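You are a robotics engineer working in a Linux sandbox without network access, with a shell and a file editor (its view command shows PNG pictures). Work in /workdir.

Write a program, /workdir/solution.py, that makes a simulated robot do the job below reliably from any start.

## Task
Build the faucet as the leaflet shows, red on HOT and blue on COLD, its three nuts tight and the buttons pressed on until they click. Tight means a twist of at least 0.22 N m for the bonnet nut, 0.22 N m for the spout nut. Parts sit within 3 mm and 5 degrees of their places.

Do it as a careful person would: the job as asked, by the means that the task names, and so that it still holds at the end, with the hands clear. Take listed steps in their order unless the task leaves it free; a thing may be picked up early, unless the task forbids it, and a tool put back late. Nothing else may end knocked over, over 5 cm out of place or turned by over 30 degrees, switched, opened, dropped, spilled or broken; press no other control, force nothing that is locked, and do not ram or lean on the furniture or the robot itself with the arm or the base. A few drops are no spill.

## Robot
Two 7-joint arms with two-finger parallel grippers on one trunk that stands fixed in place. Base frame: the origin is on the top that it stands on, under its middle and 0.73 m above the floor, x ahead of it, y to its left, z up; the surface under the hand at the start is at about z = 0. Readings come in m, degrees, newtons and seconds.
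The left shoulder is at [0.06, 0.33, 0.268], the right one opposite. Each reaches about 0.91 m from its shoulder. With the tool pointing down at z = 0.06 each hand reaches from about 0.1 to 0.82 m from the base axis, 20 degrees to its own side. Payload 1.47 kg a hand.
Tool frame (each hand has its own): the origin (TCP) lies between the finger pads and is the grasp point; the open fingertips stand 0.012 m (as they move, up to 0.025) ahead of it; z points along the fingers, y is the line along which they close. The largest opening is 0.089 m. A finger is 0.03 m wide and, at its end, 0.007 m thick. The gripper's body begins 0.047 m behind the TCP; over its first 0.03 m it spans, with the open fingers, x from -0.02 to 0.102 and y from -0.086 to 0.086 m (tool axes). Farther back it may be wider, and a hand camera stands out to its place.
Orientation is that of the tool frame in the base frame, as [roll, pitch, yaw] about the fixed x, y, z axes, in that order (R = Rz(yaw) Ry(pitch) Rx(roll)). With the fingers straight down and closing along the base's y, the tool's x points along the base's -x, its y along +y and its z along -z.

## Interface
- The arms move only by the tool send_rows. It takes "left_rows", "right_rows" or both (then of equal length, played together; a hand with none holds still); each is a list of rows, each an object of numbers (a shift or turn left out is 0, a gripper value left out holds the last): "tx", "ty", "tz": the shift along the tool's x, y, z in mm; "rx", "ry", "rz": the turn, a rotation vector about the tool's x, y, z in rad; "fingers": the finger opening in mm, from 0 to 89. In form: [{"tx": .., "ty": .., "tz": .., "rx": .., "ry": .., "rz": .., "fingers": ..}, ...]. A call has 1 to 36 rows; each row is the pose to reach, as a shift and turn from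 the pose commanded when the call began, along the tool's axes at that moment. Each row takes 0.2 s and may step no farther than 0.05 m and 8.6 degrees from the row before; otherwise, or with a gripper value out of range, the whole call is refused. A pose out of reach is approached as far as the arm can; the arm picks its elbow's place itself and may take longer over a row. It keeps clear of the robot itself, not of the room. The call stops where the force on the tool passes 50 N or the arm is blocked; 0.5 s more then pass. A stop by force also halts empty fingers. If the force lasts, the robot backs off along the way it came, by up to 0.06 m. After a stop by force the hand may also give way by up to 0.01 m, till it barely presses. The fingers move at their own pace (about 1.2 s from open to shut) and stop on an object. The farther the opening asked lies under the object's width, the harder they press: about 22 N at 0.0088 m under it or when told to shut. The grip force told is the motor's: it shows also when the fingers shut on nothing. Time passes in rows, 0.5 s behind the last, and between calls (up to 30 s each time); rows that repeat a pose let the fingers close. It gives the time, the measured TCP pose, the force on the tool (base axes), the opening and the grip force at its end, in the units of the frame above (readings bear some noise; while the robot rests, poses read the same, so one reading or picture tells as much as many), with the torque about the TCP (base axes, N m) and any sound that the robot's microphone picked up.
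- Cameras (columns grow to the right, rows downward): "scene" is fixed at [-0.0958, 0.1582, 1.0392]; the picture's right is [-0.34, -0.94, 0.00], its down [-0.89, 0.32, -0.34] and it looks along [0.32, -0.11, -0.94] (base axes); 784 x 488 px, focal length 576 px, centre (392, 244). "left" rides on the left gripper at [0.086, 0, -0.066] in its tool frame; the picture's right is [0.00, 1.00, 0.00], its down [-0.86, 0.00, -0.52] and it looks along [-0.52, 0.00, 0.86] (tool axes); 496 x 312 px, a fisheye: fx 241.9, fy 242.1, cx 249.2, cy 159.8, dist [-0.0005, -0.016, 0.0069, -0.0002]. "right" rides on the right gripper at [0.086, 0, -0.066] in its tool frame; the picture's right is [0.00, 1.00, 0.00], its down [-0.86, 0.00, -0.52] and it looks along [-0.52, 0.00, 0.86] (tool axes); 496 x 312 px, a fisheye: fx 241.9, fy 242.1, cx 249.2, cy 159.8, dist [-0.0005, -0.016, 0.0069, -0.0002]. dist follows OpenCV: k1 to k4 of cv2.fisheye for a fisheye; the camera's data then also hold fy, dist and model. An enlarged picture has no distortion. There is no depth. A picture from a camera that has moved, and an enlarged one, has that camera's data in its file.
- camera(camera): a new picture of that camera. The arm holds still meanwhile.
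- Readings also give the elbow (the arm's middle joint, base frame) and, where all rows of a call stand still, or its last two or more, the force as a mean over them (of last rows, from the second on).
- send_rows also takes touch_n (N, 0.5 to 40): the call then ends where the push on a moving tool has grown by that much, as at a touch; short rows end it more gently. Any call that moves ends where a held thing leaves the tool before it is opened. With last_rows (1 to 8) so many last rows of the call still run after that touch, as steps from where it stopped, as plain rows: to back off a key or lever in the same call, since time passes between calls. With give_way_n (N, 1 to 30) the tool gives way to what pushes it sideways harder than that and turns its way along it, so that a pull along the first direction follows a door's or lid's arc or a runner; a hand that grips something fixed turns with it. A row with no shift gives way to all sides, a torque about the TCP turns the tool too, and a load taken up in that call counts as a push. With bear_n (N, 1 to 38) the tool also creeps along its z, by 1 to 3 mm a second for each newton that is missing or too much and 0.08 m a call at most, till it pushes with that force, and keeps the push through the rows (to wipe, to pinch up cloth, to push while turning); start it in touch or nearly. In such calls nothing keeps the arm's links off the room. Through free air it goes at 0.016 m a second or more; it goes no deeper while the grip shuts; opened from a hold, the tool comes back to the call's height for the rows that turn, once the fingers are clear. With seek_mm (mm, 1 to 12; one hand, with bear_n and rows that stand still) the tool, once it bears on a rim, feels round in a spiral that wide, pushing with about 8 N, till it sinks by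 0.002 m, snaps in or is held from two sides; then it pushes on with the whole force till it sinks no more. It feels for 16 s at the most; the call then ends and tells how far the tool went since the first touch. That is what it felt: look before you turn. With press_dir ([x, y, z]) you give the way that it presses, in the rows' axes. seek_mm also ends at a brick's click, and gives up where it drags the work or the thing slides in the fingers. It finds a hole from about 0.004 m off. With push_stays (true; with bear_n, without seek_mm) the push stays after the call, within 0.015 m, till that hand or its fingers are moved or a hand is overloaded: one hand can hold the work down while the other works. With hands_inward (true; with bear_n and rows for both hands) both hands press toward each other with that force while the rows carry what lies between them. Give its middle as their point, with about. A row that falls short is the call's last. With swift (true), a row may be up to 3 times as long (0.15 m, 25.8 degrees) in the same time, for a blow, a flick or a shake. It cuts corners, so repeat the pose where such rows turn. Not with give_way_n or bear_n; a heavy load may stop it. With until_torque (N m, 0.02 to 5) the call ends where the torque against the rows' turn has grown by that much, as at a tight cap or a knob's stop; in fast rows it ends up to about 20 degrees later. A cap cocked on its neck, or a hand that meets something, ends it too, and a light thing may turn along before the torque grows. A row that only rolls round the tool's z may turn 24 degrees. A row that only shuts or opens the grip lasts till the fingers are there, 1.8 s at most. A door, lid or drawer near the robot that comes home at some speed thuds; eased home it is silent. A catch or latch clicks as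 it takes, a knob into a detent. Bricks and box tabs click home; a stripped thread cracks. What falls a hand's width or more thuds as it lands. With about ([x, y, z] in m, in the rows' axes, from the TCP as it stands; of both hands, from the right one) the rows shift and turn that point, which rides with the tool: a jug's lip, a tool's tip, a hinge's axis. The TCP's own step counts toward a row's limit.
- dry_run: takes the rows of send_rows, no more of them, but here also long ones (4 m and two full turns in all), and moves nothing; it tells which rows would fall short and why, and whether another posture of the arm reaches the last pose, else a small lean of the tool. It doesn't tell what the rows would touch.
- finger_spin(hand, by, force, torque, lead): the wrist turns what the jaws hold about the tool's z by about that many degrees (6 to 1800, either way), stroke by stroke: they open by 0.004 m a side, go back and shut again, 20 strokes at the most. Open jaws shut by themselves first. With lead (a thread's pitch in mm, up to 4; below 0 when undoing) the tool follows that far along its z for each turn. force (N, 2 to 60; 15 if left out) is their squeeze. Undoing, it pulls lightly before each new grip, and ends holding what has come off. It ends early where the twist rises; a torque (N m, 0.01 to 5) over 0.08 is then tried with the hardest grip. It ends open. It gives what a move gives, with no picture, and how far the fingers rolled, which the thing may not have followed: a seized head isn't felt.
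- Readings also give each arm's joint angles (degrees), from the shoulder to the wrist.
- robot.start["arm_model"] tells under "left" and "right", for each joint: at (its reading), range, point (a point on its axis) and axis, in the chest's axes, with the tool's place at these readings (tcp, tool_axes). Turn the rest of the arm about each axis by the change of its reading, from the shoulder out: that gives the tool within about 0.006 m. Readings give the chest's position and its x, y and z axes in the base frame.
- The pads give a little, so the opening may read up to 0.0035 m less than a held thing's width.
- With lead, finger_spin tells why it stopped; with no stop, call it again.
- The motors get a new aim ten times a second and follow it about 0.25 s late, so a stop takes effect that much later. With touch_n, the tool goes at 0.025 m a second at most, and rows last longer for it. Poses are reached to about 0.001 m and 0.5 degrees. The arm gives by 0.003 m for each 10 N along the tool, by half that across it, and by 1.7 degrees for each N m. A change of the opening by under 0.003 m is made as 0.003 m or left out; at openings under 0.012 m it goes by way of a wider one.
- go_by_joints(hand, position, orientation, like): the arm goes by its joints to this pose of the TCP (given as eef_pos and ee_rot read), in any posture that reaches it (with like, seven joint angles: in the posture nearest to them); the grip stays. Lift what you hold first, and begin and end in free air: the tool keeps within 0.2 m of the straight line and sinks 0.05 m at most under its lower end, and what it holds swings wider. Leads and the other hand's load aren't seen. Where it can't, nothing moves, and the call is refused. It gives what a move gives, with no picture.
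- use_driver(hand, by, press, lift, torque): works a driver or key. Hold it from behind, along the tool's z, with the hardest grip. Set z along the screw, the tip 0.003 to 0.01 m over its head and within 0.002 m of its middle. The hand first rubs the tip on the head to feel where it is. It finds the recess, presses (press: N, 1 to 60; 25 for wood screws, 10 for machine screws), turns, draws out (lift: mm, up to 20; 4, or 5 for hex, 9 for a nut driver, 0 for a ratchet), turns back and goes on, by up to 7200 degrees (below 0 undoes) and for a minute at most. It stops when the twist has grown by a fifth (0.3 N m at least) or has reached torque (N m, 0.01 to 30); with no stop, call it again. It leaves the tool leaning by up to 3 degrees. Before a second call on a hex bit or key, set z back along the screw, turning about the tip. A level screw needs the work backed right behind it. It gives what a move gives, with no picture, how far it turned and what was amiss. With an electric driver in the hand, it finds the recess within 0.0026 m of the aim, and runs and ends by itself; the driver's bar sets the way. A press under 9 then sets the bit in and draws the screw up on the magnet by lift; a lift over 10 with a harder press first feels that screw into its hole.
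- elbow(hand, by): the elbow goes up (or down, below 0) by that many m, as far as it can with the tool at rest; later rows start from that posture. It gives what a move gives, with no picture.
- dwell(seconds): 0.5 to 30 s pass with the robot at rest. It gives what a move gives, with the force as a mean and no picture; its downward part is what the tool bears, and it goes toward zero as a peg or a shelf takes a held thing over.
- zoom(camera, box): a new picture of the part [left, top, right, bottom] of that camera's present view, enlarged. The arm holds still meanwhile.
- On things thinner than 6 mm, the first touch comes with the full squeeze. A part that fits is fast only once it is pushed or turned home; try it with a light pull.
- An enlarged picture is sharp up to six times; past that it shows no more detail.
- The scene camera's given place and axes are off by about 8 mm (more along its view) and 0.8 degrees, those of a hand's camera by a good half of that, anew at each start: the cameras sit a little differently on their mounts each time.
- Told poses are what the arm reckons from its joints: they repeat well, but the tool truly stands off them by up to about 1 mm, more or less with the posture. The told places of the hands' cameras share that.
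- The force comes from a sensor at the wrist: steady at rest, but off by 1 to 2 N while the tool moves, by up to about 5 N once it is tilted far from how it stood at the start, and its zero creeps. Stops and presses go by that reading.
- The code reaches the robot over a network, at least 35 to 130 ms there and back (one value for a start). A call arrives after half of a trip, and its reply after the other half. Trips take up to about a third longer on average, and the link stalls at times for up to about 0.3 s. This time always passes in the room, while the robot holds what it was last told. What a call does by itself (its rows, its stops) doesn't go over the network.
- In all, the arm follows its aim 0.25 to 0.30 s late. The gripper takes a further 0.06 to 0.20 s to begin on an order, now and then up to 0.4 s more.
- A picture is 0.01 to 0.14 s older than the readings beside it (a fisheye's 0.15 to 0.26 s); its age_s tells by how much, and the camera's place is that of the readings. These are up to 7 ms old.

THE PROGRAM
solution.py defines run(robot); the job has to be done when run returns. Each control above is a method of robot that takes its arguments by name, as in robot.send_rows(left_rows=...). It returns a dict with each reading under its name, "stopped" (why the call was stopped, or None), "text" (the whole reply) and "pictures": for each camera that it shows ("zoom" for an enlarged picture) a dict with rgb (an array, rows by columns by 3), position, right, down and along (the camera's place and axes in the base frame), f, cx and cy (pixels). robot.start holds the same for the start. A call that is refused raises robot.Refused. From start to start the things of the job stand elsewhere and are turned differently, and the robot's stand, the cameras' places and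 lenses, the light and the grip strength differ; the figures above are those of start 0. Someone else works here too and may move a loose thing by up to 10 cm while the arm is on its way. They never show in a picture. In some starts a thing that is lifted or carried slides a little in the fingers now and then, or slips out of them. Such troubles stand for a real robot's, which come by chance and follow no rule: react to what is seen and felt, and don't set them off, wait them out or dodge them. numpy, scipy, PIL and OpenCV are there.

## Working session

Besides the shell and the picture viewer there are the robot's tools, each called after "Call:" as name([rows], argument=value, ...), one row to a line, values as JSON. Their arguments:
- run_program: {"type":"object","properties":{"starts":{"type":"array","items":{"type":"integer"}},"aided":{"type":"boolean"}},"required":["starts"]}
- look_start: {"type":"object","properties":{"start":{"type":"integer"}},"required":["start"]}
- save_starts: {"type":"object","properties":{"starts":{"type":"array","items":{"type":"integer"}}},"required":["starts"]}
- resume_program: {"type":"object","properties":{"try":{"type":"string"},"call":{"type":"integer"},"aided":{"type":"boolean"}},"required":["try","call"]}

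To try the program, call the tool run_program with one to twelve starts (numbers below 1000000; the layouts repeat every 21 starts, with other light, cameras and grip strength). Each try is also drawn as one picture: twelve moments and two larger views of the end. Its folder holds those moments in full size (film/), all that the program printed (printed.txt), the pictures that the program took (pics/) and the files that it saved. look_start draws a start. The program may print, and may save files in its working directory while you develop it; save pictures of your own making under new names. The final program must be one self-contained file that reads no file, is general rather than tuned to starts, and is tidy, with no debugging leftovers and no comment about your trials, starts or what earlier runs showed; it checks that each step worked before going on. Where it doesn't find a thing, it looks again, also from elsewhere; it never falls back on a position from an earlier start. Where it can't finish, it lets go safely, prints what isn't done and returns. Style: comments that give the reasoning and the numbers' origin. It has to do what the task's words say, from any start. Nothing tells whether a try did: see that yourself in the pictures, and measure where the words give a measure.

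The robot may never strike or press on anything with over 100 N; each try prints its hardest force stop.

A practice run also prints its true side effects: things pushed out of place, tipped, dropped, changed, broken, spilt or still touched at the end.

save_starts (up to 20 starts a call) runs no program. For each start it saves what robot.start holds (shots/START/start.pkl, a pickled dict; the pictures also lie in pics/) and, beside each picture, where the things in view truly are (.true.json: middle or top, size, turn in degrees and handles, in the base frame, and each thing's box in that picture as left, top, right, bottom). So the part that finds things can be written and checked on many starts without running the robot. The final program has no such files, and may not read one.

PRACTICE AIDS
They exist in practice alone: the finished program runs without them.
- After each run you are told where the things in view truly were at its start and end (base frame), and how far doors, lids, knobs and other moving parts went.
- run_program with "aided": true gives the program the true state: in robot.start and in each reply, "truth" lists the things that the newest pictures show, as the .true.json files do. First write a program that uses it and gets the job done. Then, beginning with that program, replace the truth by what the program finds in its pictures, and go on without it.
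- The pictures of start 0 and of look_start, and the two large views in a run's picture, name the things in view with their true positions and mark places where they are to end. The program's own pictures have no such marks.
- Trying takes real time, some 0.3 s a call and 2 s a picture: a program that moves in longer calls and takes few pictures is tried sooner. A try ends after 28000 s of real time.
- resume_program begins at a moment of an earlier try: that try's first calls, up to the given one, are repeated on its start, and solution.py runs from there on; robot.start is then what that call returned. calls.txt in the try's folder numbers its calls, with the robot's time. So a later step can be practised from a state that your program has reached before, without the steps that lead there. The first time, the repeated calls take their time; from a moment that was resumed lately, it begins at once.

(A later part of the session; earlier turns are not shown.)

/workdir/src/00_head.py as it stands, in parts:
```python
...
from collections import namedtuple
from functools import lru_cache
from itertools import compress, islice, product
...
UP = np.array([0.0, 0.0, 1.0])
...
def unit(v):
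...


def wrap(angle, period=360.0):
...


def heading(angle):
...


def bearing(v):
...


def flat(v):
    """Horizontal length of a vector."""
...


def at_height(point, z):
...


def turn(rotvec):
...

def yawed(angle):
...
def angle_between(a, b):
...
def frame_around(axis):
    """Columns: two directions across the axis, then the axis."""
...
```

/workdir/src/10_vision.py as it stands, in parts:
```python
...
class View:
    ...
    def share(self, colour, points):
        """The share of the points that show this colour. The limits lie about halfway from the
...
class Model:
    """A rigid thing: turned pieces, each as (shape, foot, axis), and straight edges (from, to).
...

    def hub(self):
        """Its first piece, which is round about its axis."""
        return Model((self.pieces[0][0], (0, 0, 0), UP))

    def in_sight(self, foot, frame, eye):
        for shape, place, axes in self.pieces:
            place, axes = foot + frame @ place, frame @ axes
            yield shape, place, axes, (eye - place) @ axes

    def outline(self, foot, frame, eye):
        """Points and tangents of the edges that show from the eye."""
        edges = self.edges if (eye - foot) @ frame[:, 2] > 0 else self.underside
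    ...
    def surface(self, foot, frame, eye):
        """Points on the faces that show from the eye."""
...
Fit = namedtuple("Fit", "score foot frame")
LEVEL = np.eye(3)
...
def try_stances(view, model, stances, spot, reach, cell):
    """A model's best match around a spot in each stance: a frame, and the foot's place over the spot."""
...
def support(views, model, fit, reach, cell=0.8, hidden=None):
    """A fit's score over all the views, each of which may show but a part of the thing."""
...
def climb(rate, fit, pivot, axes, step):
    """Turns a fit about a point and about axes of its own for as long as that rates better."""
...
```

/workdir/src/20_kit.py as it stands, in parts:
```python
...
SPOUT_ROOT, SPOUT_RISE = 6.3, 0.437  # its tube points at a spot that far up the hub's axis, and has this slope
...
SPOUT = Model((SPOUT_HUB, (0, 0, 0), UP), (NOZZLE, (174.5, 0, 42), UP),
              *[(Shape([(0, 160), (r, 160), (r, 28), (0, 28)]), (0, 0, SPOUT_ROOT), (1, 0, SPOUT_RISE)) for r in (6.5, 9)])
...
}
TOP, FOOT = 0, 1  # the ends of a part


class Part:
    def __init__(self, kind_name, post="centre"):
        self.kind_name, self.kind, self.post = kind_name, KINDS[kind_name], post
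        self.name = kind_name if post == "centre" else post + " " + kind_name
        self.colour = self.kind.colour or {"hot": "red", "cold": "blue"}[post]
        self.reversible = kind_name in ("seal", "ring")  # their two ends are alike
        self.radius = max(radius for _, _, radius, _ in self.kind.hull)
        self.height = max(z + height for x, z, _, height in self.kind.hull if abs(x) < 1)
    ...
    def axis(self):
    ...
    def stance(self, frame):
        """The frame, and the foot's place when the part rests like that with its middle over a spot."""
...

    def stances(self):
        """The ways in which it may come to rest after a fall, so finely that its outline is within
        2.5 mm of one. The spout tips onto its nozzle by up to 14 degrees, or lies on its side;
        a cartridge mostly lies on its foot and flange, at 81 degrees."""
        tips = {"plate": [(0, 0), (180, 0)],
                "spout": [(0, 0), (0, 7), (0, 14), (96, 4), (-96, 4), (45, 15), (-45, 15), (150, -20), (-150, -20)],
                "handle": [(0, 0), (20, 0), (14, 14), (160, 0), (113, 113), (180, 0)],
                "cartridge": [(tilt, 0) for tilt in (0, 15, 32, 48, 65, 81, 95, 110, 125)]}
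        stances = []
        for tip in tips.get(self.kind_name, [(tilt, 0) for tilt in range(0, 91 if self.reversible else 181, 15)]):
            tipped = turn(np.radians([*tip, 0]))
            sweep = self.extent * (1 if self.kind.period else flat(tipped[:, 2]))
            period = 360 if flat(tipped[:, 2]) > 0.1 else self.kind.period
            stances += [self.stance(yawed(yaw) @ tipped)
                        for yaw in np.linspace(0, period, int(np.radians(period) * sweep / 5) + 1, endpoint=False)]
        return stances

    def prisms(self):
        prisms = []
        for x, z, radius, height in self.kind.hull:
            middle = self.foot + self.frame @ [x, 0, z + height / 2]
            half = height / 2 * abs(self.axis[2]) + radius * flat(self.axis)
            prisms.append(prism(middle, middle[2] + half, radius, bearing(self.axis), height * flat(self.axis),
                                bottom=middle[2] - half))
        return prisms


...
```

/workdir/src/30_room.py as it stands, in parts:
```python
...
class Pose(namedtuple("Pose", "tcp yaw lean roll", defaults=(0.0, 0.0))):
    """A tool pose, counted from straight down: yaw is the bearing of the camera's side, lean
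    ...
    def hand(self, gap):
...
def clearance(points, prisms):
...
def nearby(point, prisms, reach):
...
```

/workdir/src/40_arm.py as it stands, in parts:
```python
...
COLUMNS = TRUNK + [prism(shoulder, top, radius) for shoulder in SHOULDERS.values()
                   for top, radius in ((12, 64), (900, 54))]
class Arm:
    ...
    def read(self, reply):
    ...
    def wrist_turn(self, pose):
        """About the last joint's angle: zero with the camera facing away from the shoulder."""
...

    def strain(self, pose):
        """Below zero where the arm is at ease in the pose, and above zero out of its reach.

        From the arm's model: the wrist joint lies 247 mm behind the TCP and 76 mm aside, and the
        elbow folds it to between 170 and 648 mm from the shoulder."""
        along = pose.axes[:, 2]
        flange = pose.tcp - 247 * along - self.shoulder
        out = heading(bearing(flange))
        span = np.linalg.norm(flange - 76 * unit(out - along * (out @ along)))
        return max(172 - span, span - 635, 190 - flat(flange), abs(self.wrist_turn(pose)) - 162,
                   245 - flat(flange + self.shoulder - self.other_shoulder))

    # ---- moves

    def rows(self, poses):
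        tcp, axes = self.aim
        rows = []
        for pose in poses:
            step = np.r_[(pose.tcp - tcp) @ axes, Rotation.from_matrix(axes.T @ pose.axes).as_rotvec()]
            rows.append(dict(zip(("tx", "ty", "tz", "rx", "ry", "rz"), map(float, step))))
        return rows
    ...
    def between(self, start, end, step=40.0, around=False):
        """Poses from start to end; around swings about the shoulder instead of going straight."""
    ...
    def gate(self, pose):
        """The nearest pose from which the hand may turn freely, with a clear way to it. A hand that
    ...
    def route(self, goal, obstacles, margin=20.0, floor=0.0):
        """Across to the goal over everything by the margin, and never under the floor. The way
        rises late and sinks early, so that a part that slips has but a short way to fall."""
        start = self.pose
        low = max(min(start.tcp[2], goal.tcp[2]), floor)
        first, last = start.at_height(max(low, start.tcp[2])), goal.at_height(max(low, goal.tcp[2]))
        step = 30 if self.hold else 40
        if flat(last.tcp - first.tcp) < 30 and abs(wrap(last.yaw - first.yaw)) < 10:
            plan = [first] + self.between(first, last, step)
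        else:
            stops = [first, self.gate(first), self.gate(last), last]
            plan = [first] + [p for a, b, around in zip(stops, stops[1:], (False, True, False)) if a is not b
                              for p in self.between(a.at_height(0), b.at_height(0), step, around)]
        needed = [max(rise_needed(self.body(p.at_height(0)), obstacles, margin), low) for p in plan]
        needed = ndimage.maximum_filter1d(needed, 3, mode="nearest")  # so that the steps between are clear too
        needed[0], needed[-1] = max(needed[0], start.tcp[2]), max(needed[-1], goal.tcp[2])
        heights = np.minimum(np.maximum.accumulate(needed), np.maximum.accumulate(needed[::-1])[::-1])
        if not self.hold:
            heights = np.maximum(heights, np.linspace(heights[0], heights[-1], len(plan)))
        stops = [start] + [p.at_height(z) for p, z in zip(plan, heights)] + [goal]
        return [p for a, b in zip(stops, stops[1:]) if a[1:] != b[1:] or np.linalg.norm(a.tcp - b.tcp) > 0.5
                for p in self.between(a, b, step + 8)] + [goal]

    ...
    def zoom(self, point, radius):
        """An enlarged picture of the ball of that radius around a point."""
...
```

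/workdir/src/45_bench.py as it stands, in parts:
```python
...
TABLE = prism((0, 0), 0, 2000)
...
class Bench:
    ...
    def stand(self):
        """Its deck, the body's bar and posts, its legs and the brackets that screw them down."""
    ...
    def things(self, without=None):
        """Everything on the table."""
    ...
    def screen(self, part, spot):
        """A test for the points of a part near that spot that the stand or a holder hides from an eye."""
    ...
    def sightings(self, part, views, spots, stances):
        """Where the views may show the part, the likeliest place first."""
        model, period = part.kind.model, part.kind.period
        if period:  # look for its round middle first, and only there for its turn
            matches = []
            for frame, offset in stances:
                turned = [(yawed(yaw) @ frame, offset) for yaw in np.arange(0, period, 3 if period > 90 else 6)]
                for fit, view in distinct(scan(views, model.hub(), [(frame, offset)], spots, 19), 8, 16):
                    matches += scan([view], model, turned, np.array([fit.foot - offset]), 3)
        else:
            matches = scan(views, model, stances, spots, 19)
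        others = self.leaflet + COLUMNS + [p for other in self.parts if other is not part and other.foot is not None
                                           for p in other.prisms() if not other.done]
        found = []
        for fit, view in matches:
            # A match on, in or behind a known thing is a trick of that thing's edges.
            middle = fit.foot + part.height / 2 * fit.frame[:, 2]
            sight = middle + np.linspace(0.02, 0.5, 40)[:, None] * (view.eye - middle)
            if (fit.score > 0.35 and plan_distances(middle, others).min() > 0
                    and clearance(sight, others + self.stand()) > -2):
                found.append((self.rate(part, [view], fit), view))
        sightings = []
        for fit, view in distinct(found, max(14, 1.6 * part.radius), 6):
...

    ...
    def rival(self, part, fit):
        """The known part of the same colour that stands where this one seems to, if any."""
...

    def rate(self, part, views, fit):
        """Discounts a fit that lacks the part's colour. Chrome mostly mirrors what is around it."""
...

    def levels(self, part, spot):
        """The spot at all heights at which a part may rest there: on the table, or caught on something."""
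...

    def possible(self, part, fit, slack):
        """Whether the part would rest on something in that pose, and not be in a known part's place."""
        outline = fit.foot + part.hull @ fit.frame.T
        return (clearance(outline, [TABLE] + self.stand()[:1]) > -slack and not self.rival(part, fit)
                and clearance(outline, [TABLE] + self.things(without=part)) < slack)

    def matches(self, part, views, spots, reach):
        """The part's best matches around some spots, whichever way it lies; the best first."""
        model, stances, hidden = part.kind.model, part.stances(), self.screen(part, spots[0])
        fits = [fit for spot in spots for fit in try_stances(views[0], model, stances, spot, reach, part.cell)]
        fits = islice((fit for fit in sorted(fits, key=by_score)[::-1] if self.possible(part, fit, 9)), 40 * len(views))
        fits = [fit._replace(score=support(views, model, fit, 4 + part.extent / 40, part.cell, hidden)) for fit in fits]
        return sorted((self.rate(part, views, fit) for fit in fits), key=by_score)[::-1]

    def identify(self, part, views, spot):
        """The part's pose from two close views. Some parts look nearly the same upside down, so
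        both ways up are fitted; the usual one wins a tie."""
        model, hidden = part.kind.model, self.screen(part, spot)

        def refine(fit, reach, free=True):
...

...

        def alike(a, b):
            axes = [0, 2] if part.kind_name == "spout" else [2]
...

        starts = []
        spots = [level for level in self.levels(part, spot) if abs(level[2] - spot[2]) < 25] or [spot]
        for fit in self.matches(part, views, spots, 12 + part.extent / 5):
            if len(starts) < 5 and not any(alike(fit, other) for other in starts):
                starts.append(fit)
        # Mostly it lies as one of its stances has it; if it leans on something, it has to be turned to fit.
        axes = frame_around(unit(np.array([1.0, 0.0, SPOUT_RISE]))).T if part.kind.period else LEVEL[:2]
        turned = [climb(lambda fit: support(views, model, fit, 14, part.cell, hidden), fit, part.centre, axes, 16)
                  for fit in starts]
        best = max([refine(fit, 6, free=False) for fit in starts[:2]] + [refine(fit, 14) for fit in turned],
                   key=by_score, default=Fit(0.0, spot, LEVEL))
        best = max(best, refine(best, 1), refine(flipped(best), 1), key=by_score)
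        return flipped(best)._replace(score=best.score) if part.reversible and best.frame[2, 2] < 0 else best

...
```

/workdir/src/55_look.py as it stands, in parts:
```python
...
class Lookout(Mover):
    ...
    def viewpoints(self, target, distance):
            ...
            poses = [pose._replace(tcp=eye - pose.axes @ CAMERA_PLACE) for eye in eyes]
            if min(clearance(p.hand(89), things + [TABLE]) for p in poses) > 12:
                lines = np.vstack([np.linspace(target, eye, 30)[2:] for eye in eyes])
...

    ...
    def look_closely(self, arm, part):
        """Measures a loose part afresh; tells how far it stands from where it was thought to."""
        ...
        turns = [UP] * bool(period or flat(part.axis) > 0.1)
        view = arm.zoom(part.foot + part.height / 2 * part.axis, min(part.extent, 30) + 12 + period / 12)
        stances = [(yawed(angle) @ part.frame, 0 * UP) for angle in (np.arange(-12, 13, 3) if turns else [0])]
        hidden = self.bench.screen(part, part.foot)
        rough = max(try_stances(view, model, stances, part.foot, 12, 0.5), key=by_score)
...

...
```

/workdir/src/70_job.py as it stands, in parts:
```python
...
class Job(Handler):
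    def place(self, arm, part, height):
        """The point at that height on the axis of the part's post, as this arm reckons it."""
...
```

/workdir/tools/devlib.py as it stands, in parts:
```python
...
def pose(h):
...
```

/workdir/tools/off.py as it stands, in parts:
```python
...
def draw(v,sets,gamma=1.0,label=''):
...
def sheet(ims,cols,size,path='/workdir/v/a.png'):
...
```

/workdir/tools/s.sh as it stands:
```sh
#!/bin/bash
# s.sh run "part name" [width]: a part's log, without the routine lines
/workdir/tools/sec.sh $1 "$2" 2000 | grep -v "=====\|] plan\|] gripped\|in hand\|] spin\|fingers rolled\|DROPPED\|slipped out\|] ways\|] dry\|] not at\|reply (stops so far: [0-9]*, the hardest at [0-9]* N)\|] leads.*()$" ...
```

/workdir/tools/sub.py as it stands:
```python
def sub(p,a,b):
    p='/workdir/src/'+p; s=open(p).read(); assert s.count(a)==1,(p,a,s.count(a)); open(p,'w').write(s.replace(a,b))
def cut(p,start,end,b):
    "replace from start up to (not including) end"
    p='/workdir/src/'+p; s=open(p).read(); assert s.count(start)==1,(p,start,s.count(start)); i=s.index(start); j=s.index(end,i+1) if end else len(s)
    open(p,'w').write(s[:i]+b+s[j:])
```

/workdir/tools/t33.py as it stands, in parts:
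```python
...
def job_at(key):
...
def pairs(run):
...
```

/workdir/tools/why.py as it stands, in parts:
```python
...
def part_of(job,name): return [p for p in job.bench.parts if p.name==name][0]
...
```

View /workdir/v/a.png

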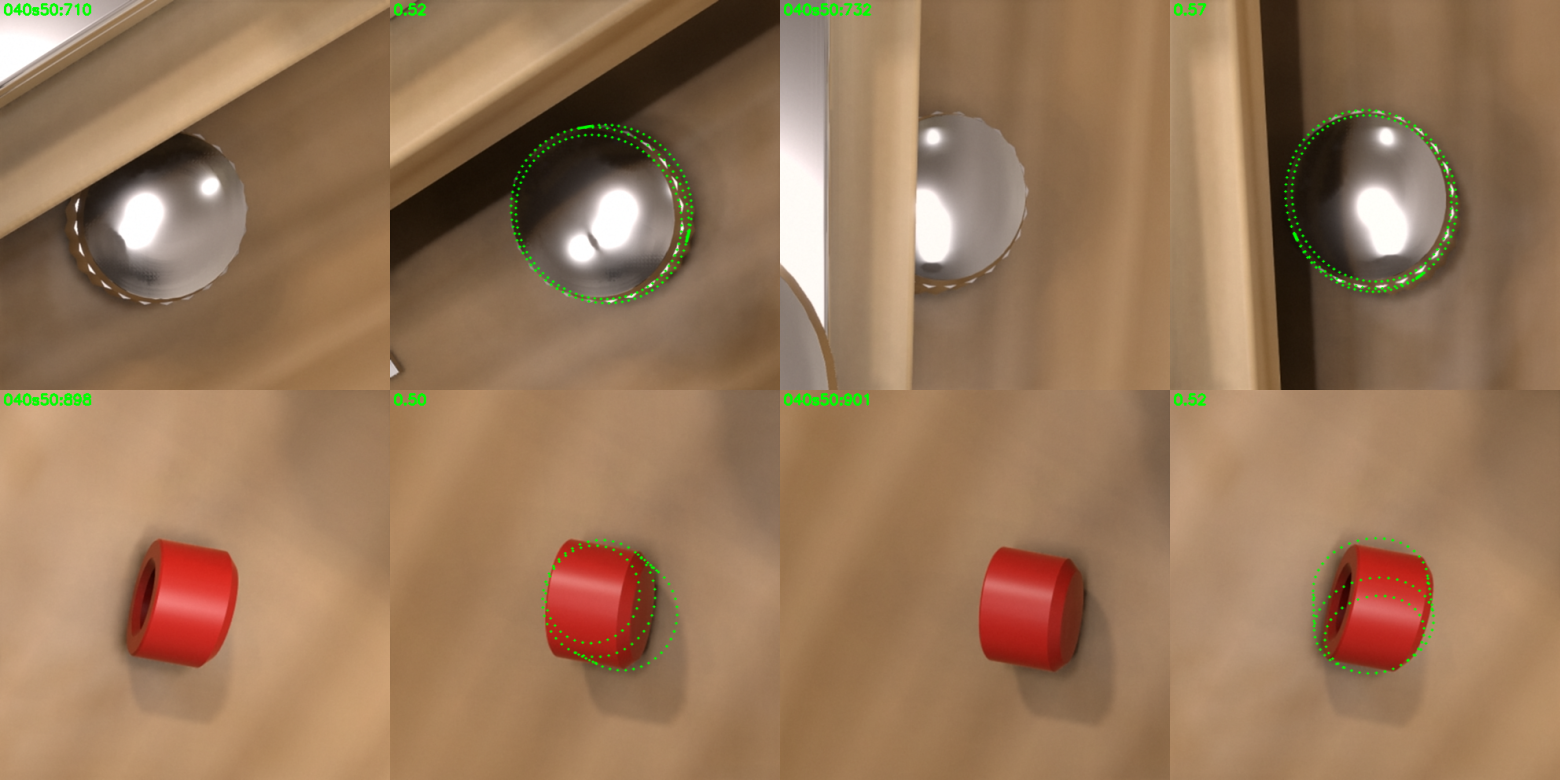

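```bash
cd /workdir && cat > tools/t50.py <<'E'
exec(open('/workdir/tools/t33.py').read())
_fo=fit_outline
def fit_outline(views,model,foot,frame,reach,*a):
    f=_fo(views,model,foot,frame,reach,*a); _print('   fit r%d n%d t%.0f y%.0f z%.1f -> %.2f t%.0f y%.0f z%.1f'%(reach,len(a[1]),angle_between(frame[:,2],UP),bearing(frame[:,2]),(foot+frame@part.centre)[2],f.score,angle_between(f.frame[:,2],UP),bearing(f.frame[:,2]),(f.foot+f.frame@part.centre)[2])); return f
for key,b,part,views,spot,T in pairs(sys.argv[1]):
    if key[3:] not in sys.argv[2].split(','): continue
    _print(key,spot,b.levels(part,spot)[:4])
    M=b.matches(part,views,[l for l in b.levels(part,spot) if abs(l[2]-spot[2])<25] or [spot],12+part.extent/5)
    _print(' '.join('%.2f/t%.0f/z%.0f'%(f.score,angle_between(f.frame[:,2],UP),(f.foot+f.frame@part.centre)[2]) for f in M[:8]))
    b.identify(part,views,spot)
E
python3 tools/t50.py 040_start50 s50:898,s50:710
```

```text
040s50:710 [369.1 -56.6  -0. ] [array([369.1, -56.6,   0. ]), array([369.1, -56.6,  12.6]), array([369.1, -56.6,  25.2]), array([369.1, -56.6,  37.8])]
0.49/t15/z16 0.48/t15/z16 0.47/t0/z11 0.45/t180/z11 0.45/t15/z16 0.44/t15/z16 0.44/t30/z19 0.43/t30/z19
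   fit r6 n1 t15 y-0 z15.5 -> 0.34 t15 y-4 z14.7
   fit r6 n1 t180 y-90 z11.0 -> 0.35 t180 y-92 z9.9
   fit r14 n2 t17 y-29 z15.5 -> 0.49 t13 y-36 z10.5
   fit r14 n2 t176 y-180 z11.0 -> 0.34 t177 y174 z5.0
   fit r14 n2 t17 y164 z15.5 -> 0.49 t12 y159 z9.5
   fit r14 n2 t90 y-0 z19.0 -> 0.10 t89 y1 z16.9
   fit r14 n2 t15 y7 z19.0 -> 0.51 t12 y2 z9.3
   fit r1 n2 t12 y2 z9.3 -> 0.50 t11 y-2 z9.0
   fit r1 n2 t168 y-178 z9.3 -> 0.36 t167 y-172 z11.8
040s50:898 [ 293.1 -195.5   -0. ] [array([ 293.1, -195.5,    0. ])]
0.71/t15/z8 0.70/t30/z9 0.69/t0/z6 0.68/t15/z8 0.68/t15/z8 0.66/t30/z9 0.66/t15/z8 0.65/t30/z9
   fit r6 n1 t15 y180 z8.0 -> 0.42 t15 y-180 z7.6
   fit r6 n1 t30 y116 z9.4 -> 0.44 t30 y115 z8.7
   fit r14 n2 t17 y151 z8.0 -> 0.49 t15 y152 z5.8
   fit r14 n2 t30 y116 z9.4 -> 0.44 t34 y111 z6.6
   fit r14 n2 t17 y167 z8.0 -> 0.48 t14 y167 z5.8
   fit r14 n2 t35 y-76 z9.4 -> 0.47 t36 y-80 z7.0
   fit r14 n2 t38 y-67 z10.3 -> 0.49 t37 y-67 z7.4
   fit r1 n2 t15 y152 z5.8 -> 0.49 t15 y151 z5.9
   fit r1 n2 t165 y-28 z5.8 -> 0.35 t163 y-36 z3.7
```

```bash
cd /workdir && python3 - <<'E'
import sys; sys.path.insert(0,'tools')
from sub import sub,cut
cut('20_kit.py','    def stances(self):','    def prisms(self):','''    def rests(self, frame):
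        """Whether it stays like that on the bare table."""
        up = frame[2] if self.kind.period else np.array([0, flat(frame[2]), frame[2, 2]])
        return any(angle_between(up, turn(np.radians([*tip, 0]))[2]) < 6 for tip in RESTING.get(self.kind_name, RESTING[None]))

    def stances(self, propped):
        """The ways in which it may lie after a fall, so finely that its outline is within 2.5 mm of one."""
        stances = []
        for tips in (RESTING, PROPPED)[:1 + propped]:
            for tip in tips.get(self.kind_name, tips[None]):
                tipped = turn(np.radians([*tip, 0]))
                sweep = self.extent * (1 if self.kind.period else flat(tipped[:, 2]))
                period = 360 if flat(tipped[:, 2]) > 0.1 else self.kind.period
                yaws = np.linspace(0, period, int(np.radians(period) * sweep / 5) + 1, endpoint=False)
                stances += [self.stance(yawed(yaw) @ tipped) for yaw in yaws if tip[0] <= 90 or not self.reversible]
        return stances

''')
sub('20_kit.py','''TOP, FOOT = 0, 1  # the ends of a part
''','''TOP, FOOT = 0, 1  # the ends of a part
# How a part may be tipped about its x and y: on the bare table, and when it leans on something. The
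# spout sinks onto its nozzle or lies on its side, and a cartridge lies on its foot and its flange.
RESTING = {"plate": [(0, 0), (180, 0)], "handle": [(0, 0), (180, 0)], "spout": [(0, 14), (96, 4), (-96, 4)],
           "cartridge": [(0, 0), (81, 0)], None: [(0, 0), (90, 0), (180, 0)]}
PROPPED = {"plate": [], "handle": [(20, 0), (14, 14), (160, 0), (113, 113)],
           "spout": [(0, 0), (0, 7), (45, 15), (-45, 15), (150, -20), (-150, -20)],
           "cartridge": [(tilt, 0) for tilt in (15, 32, 48, 65, 95, 110, 125)],
           None: [(tilt, 0) for tilt in range(15, 180, 15) if tilt != 90]}
''')
cut('45_bench.py','    def possible(self','    def identify','''    def possible(self, part, fit, slack):
        """Whether the part would be borne in that pose, and not be in a known part's place."""
        outline = fit.foot + part.hull @ fit.frame.T
        bearers = self.things(without=part) + COLUMNS + [TABLE] * part.rests(fit.frame)
        return (clearance(outline, [TABLE] + self.stand()[:1]) > -slack and clearance(outline, bearers) < slack
                and not self.rival(part, fit))

    def matches(self, part, views, spots, reach):
        """The part's best matches around some spots, whichever way it lies; the best first."""
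        model, hidden = part.kind.model, self.screen(part, spots[0])
        stances = part.stances(propped=bool(nearby(spots[0], self.things(without=part) + COLUMNS, part.extent + reach)))
        fits = [fit for spot in spots for fit in try_stances(views[0], model, stances, spot, reach, part.cell)]
        fits = islice((fit for fit in sorted(fits, key=by_score)[::-1] if self.possible(part, fit, 7)), 40 * len(views))
        fits = [fit._replace(score=support(views, model, fit, 4 + part.extent / 40, part.cell, hidden)) for fit in fits]
        return sorted((self.rate(part, views, fit) for fit in fits), key=by_score)[::-1]

''')
cut('45_bench.py','        starts = []\n        spots = [level','        best = max(best, refine(best, 1)','''        spots = [level for level in self.levels(part, spot) if abs(level[2] - spot[2]) < 25] or [spot]
        matches = self.matches(part, views, spots, 12 + part.extent / 5)
        # Mostly it lies as one of its resting stances has it; if it leans on something, it has to be turned to fit.
        resting = unlike([fit for fit in matches if part.rests(fit.frame)], 3)
        axes = frame_around(unit(np.array([1.0, 0.0, SPOUT_RISE]))).T if part.kind.period else LEVEL[:2]
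        turned = [climb(lambda fit: support(views, model, fit, 14, part.cell, hidden), fit, part.centre, axes, 16)
                  for fit in unlike(matches, 5)]
        best = max([refine(fit, 6, free=False) for fit in resting] + [refine(fit, 14) for fit in turned + resting],
                   key=by_score, default=Fit(0.0, spot, LEVEL))
''')
cut('45_bench.py','        def alike(a, b):','        spots = [level','''        def unlike(fits, count):
            kept, axes = [], [0, 2] if part.kind_name == "spout" else [2]
            for fit in fits:
                if all(abs(fit.foot[2] - other.foot[2]) > 20
                       or any(angle_between(fit.frame[:, k], other.frame[:, k]) > 30 for k in axes) for other in kept):
                    kept.append(fit)
            return kept[:count]

''')
sub('55_look.py','''            if min(clearance(p.hand(89), things + [TABLE]) for p in poses) > 12:''','''            way = np.linspace(poses[0].hand(89), poses[1].hand(89), 6)
            if clearance(way, nearby(way.mean((0, 1)), things, 300) + [TABLE]) > 12:''')
cut('40_arm.py','    def strain(self','    # ---- moves','''    def strain(self, pose):
        """Below zero where the arm is at ease in the pose, and above zero out of its reach.

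        From the arm's model: the wrist joint lies 247 mm behind the TCP and 76 mm aside. The upper
        arm is 298 mm long and the forearm 351, and the elbow folds them to between 170 and 648."""
        axes = pose.axes
        flange = pose.tcp - 247 * axes[:, 2] - self.shoulder
        out = heading(bearing(flange))
        wrist = flange - 76 * unit(out - axes[:, 2] * (out @ axes[:, 2]))
        span = np.linalg.norm(wrist)
        # The forearm comes down on the wrist, so a hand that tilts across it needs more of the last joint.
        slope = np.arcsin(wrist[2] / span) - np.arccos(min((span ** 2 + 351 ** 2 - 298 ** 2) / (702 * span), 1)) - 0.22
        upright = self.wrist_turn(pose)
        tilted = upright + wrap(bearing((np.cos(slope) * out + np.sin(slope) * UP) @ axes) - upright, 180)
        return max(172 - span, span - 635, 190 - flat(flange), max(abs(upright), abs(tilted)) - 162,
                   245 - flat(flange + self.shoulder - self.other_shoulder))

''')
sub('40_arm.py','''            stops = [first, self.gate(first), self.gate(last), last]
            plan = [first] + [p for a, b, around in zip(stops, stops[1:], (False, True, False)) if a is not b
                              for p in self.between(a.at_height(0), b.at_height(0), step, around)]
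''','''            gates = [self.gate(first), self.gate(last)]
            # A tilted hand that turns far may line up with the forearm, which flips the wrist.
            ends = [Pose(*gate[:2]) for gate in gates] if abs(wrap(last.yaw - first.yaw)) > 45 else gates
            stops = [first, gates[0], *ends, gates[1], last]
            plan = [first] + [p for k, (a, b) in enumerate(zip(stops, stops[1:])) if a is not b
                              for p in self.between(a.at_height(0), b.at_height(0), step, around=k == 2)]
''')
E
python3 tools/t42.py 040_start50 s50:710,s50:732,s50:898,s50:901 | cut -c1-90;  tools/s.sh 040_start54 "spout" 200 | grep -v elbow | head -24; echo; tools/s.sh 040_start54 "hot button" 200 | grep -v elbow | head -22
```

```text
040s50:710 spout nut 0.56 [367.2 -58.6   8.4] low -2.8 clear -2.8 tilt 1 () paint [np.floa
040s50:732 spout nut 0.59 [366.9 -58.8   9.2] low -2.2 clear -2.2 tilt 1 () paint [np.floa
040s50:898 hot button 0.74 [ 293.6 -195.5    7.6] low -0.9 clear -0.9 tilt 90 (([ 294. -19
040s50:901 hot button 0.73 [ 293.7 -195.5    7.3] low -1.2 clear -1.2 tilt 90 (([ 294. -19
620 look 0.72 [307 260 14] off [0.7 1.1 -0.2] yaw -161 -170
622 met [5.2 1.8 19] [0.2 1 1]
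623 PRINT Trouble with the: the fingers met something on their way to it
636 inspect [228 233 0] 0.64 -> 0.65 [226 247 50] tilt 6.39 (([227 246 56] 14 -80 0))
642 look 0.73 [310 262 16] off [-1.3 2.5 -0] yaw -170 -173
648 FORCED 17 21 [377 -88 170]
659 inspect [369 -118 77] 0.35 -> 0.54 [406 -217 113] tilt 0.93 (([298 -103 72] -31 -83 45))
667 look 0.56 [360 -152 71] off [2.5 -2.6 0.1] yaw -64 -54
669 met [0.6 0.1 5] [0.8 -0.4 -0.1]
670 PRINT Trouble with the: the fingers met something on their way to it
679 inspect [397 -227 77] 0.39 -> 0.42 [414 -176 97] tilt 135 (([298 -103 72] -31 -83 45))
680 slide right ([409 -178 165] 20 -22 0) [43 11 0]
683 look 0.44 [365 -102 123] off [0.7 -0.3 0] yaw -73 -75
687 slid 10 [52 13 -5.6] [0.5 -0.6 -0.9]
692 slide left ([460 -168 165] 80 -22 0) [6.5 24 0]
695 look 0 [416 -82 123] off [7.3 8.6 -0] yaw -85 -73
695 PRINT Trouble with the: it is not where it was seen
696 FAILED (([298 -103 72] -31 -83 45))

875 unwind left [-102 -41 155 67 16 73 9.7]
877 unwound [-59 -12 -0.4 105 -0.2 87 -89]
883 look 0.92 [375 -428 0] off [-0.1 1.9 0] yaw 0 0.00
889 FORCED 5 19 [412 -337 108]
895 leads right (470 330) ((0.73 [413 -361 0]))
905 inspect [413 -361 0] 0.74 -> 0.49 [414 -362 6.5] tilt 15 (([414 -362 9] -3 -138 90))
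908 inspect [413 -361 0] 0.43 -> 0.49 [414 -363 8] tilt 12 (([414 -362 9] -3 -138 90))
913 leads right (335 230) ((0.71 [413 -362 0]) (0.26 [300 -594 0]))
918 leads right (470 110) ((0.72 [414 -362 0]) )
923 leads right (200 105) ((0.88 [413 -362 0]) )
941 leads left (200 105) ((0.27 [316 -26 70]) )
994 inspect [300 -594 0] 0.42 -> 0.25 [320 -604 16] tilt 119 (([414 -362 9] -3 -138 90))
997 inspect [300 -594 0] 0.39 -> 0.22 [322 -604 9.1] tilt 90 (([414 -362 9] -3 -138 90))
1019 inspect [359 -33 77] 0.37 -> 0.05 [336 -13 80] tilt 171 (([414 -362 9] -3 -138 90))
1081 inspect [-71 -433 -0] 0.40 -> 0.18 [-89 -438 12] tilt 122 (([414 -362 9] -3 -138 90))
1095 look 0.43 [415 -365 0.7] off [-0.5 -1.3 -0] yaw 106 102
1105 lowered [-1.1 -0.1 149] force [0.3 -0.9 0.7] (105 3.50 -0.10) TRUE shift [1.9 -0.1 -4] tilt 92
1106 reply (the right tool went since the first touch: [-0.0018, 0.0061, -0.0031])
1106 sought [-2.3 5.8 147] force [-1.4 -2.2 10]
1108 lowered [-2.2 6 146] force [-1.8 -3.3 16] (104 3.60 -0.80) TRUE shift [1.2 -1 -6.1] tilt 89
1109 reply (the right tool went since the first touch: [-0.0012, 0.0067, -0.009] stopped in row 2 (right hand): it sank and bears again, or is held from two sides)
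1109 sought [-3.3 13 137] force [1.1 -0.7 3.3]
```

```bash
cd /workdir && cat > tools/t51.py <<'E'
exec(open('/workdir/tools/t33.py').read())
ims=[]; out=[]
for key,kind,v,rest in kept('04','look','spout')+kept('039','look','spout'):
    job=job_at(key); b=job.bench; part=part_of(job,'spout'); part.foot,part.frame=rest[:2]
    class A: zoom=staticmethod(lambda *a:v)
    keep=lambda *a:None
    try: job.look_closely(A,part)
    except Trouble: out.append(key+' lost'); continue
    out.append('%s %.0f>%.0f'%(key,bearing(rest[1][:,0]),part.yaw))
    if key[3:] in ('s54:620','s54:642','s54:667') or len(ims)==3: ims.append(draw(v,[ol(v,SPOUT,part)],label=key))
_print(*out,sep=' | '); sheet(ims,4,390)
E
python3 tools/t51.py
```

```text
040s47:659 -164>-164 | 040s50:556 -171>-171 | 040s50:581 -160>-157 | 040s54:620 -171>-162 | 040s54:642 -173>-171 | 040s54:667 -55>-64 | 040s54:683 -76>-73 | 040s54:695 lost | 040s57:1014 -153>-154 | 040s57:1040 175>169 | 040s57:1050 lost | 040s57:1063 175>176 | 040s57:1073 176>176 | 040s57:1084 lost | 040s57:1100 175>177 | 039s49:293 -180>-180 | 039s52:290 -178>-177
```

View /workdir/v/a.png

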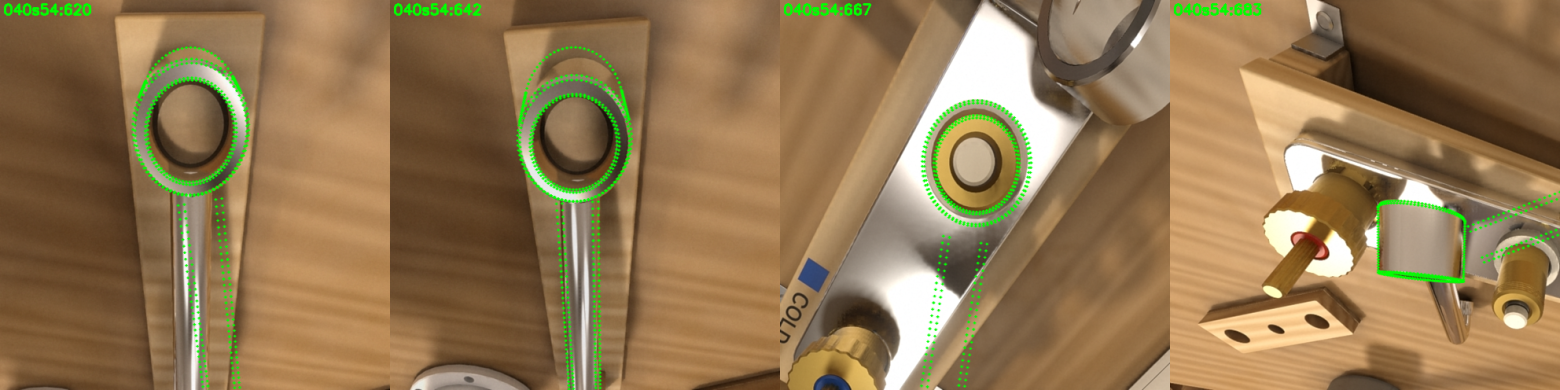

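```bash
cd /workdir && python3 - <<'E'
import sys; sys.path.insert(0,'tools')
from sub import sub,cut
cut('10_vision.py','    def hub(self):','    def in_sight','''    def hub(self):
        """Its first piece, which is round about its axis."""
        return Model((self.pieces[0][0], (0, 0, 0), UP))

    def limbs(self):
        """All but its first piece."""
        limbs = copy(self)
        limbs.pieces = self.pieces[1:]
        return limbs

''')
sub('00_head.py','from functools import','from copy import copy\nfrom functools import')
cut('45_bench.py','    def rate(self','    def levels','''    def rate(self, part, views, fit, reach=2.0):
        """Discounts a fit that lacks the part's colour (chrome mostly mirrors what is around it), and
        one that matches only with its hub, as on any ring."""
        model = part.kind.model
        paint = np.mean([view.share(part.colour, model.surface(fit.foot, fit.frame, view.eye)) for view in views])
        score = min(fit.score, support(views, model.limbs(), fit, reach) + 0.1) if part.kind.period else fit.score
        return fit._replace(score=score * min(1.0, paint / (0.12 if part.colour == "chrome" else 0.3)))

''')
sub('45_bench.py','''        fits = [fit._replace(score=support(views, model, fit, 4 + part.extent / 40, part.cell, hidden)) for fit in fits]
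        return sorted((self.rate(part, views, fit) for fit in fits), key=by_score)[::-1]''','''        play = 4 + part.extent / 40  # between the views, as the spots' heights are up to 8 mm off
        fits = [fit._replace(score=support(views, model, fit, play, part.cell, hidden)) for fit in fits]
        return sorted((self.rate(part, views, fit, play) for fit in fits), key=by_score)[::-1]''')
cut('55_look.py','        view = arm.zoom(part.foot + part.height / 2 * part.axis','        hidden = self.bench.screen','''        view = arm.zoom(part.middle, part.extent + 14)
        angles = np.linspace(-12, 12, 2 * int(part.extent / 10) + 3) if turns else [0]
        stances = [(yawed(angle) @ part.frame, 0 * UP) for angle in angles]
''')
sub('55_look.py','''        model, period = part.kind.model, part.kind.period
        turns = [UP] * bool(period or flat(part.axis) > 0.1)''','''        model, turns = part.kind.model, [UP] * bool(part.kind.period or flat(part.axis) > 0.1)''')
E
tools/s.sh 040_start57 "diverter" 200 | grep -v "elbow\|leads" | head -14; echo; tools/s.sh 040_start57 "hot seal" 200 | grep -v "elbow\|leads" | head -32; grep "] plan" runs/040_start57/log.txt | sed -n '2,9p' | cut -c1-120
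```

```text
176 look 0.87 [163 157 5] off [0.7 1.7 0] yaw 0 0.00
182 FORCED 10 15 [325 9.9 121]
193 inspect [332 -1.4 77] 0.32 -> 0.28 [344 36 95] tilt 14 (([309 -14 6] -2 -18 90))
196 inspect [332 -1.4 77] 0.28 -> 0.25 [307 -17 17] tilt 0 (([309 -14 6] -2 -18 90))
212 inspect [302 -26 0] 0.56 -> 0.72 [310 -14 6.3] tilt 91 (([309 -14 6] -2 -18 90))
212 PRINT Trouble with the: no hand can get there
220 reply (stopped in row 4 (left hand): the force on the tool passed its limit at 58 N (the readings are from after the stop))
220 short [26 -45 -1.7] [39 0.6 13 138 -7.9 40 -90]
220 PRINT Trouble with the: stopped in row 4 (left hand): the force on the tool passed its limit at 58 N (the readings are from after the stop); the commanded pose is now the measured one
225 reply (stopped in row 3 (left hand): the force on the tool passed its limit at 53 N (the readings are from after the stop))
225 short [27 -47 1.2] [38 0.8 14 138 -7.7 40 -90]
225 PRINT Trouble with the: stopped in row 3 (left hand): the force on the tool passed its limit at 53 N (the readings are from after the stop); the commanded pose is now the measured one
226 FAILED (([309 -14 6] -2 -18 90))

228 short [-4.4 3.7 -7.4] [-13 -16 -37 103 -10 89 -79]
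233 look 0 [153 -194 -0.1] off [-13 -3.8 -0.1] yaw 0 0.00
233 PRINT Trouble with the: it is not where it was seen
245 inspect [166 -190 0] 0.45 -> 0.85 [123 -218 6.6] tilt 0.77 (([124 -218 7] 0 61 0) ([245 -300 7] 0 -123 0))
247 unwind left [56 6.6 24 146 3.5 7.6 -13]
248 PRINT Trouble with the: the arm cannot rise
257 inspect [123 -218 0] 0.87 -> 0.76 [123 -218 6.9] tilt 3.14 (([124 -218 7] 0 61 0) ([245 -300 7] 0 -123 0))
259 unwind left [55 10 25 138 26 18 -63]
261 unwound [-56 -12 -2.7 105 -0.4 87 -89]
267 look 0.76 [125 -216 0.4] off [2.2 1.8 0.4] yaw 134 134
273 FORCED 1 17 [148 -197 29]
286 inspect [172 -178 0] 0.59 -> 0.51 [129 -179 8.1] tilt 88 (([131 -179 9] -2 -20 90) ([245 -300 7] 0 -123 0))
305 inspect [131 -179 0] 0.64 -> 0.49 [130 -179 9.7] tilt 85 (([131 -179 9] -2 -20 90) ([245 -300 7] 0 -123 0))
308 inspect [131 -179 0] 0.56 -> 0.52 [130 -179 9.2] tilt 88 (([131 -179 9] -2 -20 90) ([245 -300 7] 0 -123 0))
338 unwind right [78 59 65 86 -73 82 125]
340 unwound [4.1 -38 13 124 8.3 93 15]
402 unwind left [-38 -12 -18 104 -4.3 87 -86]
404 unwound [135 -37 5.5 124 3.3 92 110]
414 unwind left [151 -29 17 169 -6.2 53 140]
416 unwound [-57 -12 -2.3 105 -0.3 87 -89]
433 inspect [26 30 0] 0.26 -> 0.16 [43 -21 6.8] tilt 36 (([131 -179 9] -2 -20 90) ([245 -300 7] 0 -123 0))
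507 inspect [310 2.7 0] 0.26 -> 0.19 [304 -12 11] tilt 45 (([131 -179 9] -2 -20 90) ([245 -300 7] 0 -123 0))
523 look 0.50 [130 -185 9.1] off [2 0.1 0] yaw 157 161
534 set down [153 -168 9.1] [0.5 0.3 -0.4] [0 0 1.8]
541 look 0.60 [150 -167 9.5] off [-2.3 0.7 0] yaw -23 -22
545 PRINT Trouble with the: it lies so that no hand gets a good hold of it
546 FAILED (([150 -175 40] 28 157 90) ([245 -300 7] 0 -123 0))
[152 220s] plan plate right ([181.1 -54.6  99.9] 94.77 0.00 0.00) end 0 pitch 0.00 3
[173 257s] plan diverter left ([172.6 138.5 127.6] -60.00 -16.00 -0.00) end 0 pitch 16.00 19
[230 345s] plan hot seal right ([ 182.7 -162.2  101.3] 60.00 -24.00 0.00) end 0 pitch 24.00 18
[264 387s] plan hot seal right ([ 146.1 -179.3   96.6] 59.90 -32.00 -0.00) end 0 pitch 32.00 9
[520 721s] plan hot seal right ([ 194.6 -201.4   85.2] 161.12 48.00 0.00) end None pitch 89.25 10
[538 751s] plan hot seal right ([  88.2 -148.4   85.3] -22.97 48.00 0.00) end None pitch 89.21 8
[554 774s] plan cold seal right ([ 263.5 -294.7  103.8] 15.00 -16.00 0.00) end 0 pitch 16.00 14
[576 808s] plan hot cartridge left ([175.5 108.8 157.8] -60.00 0.00 0.00) end 0 pitch 0.00 47
```

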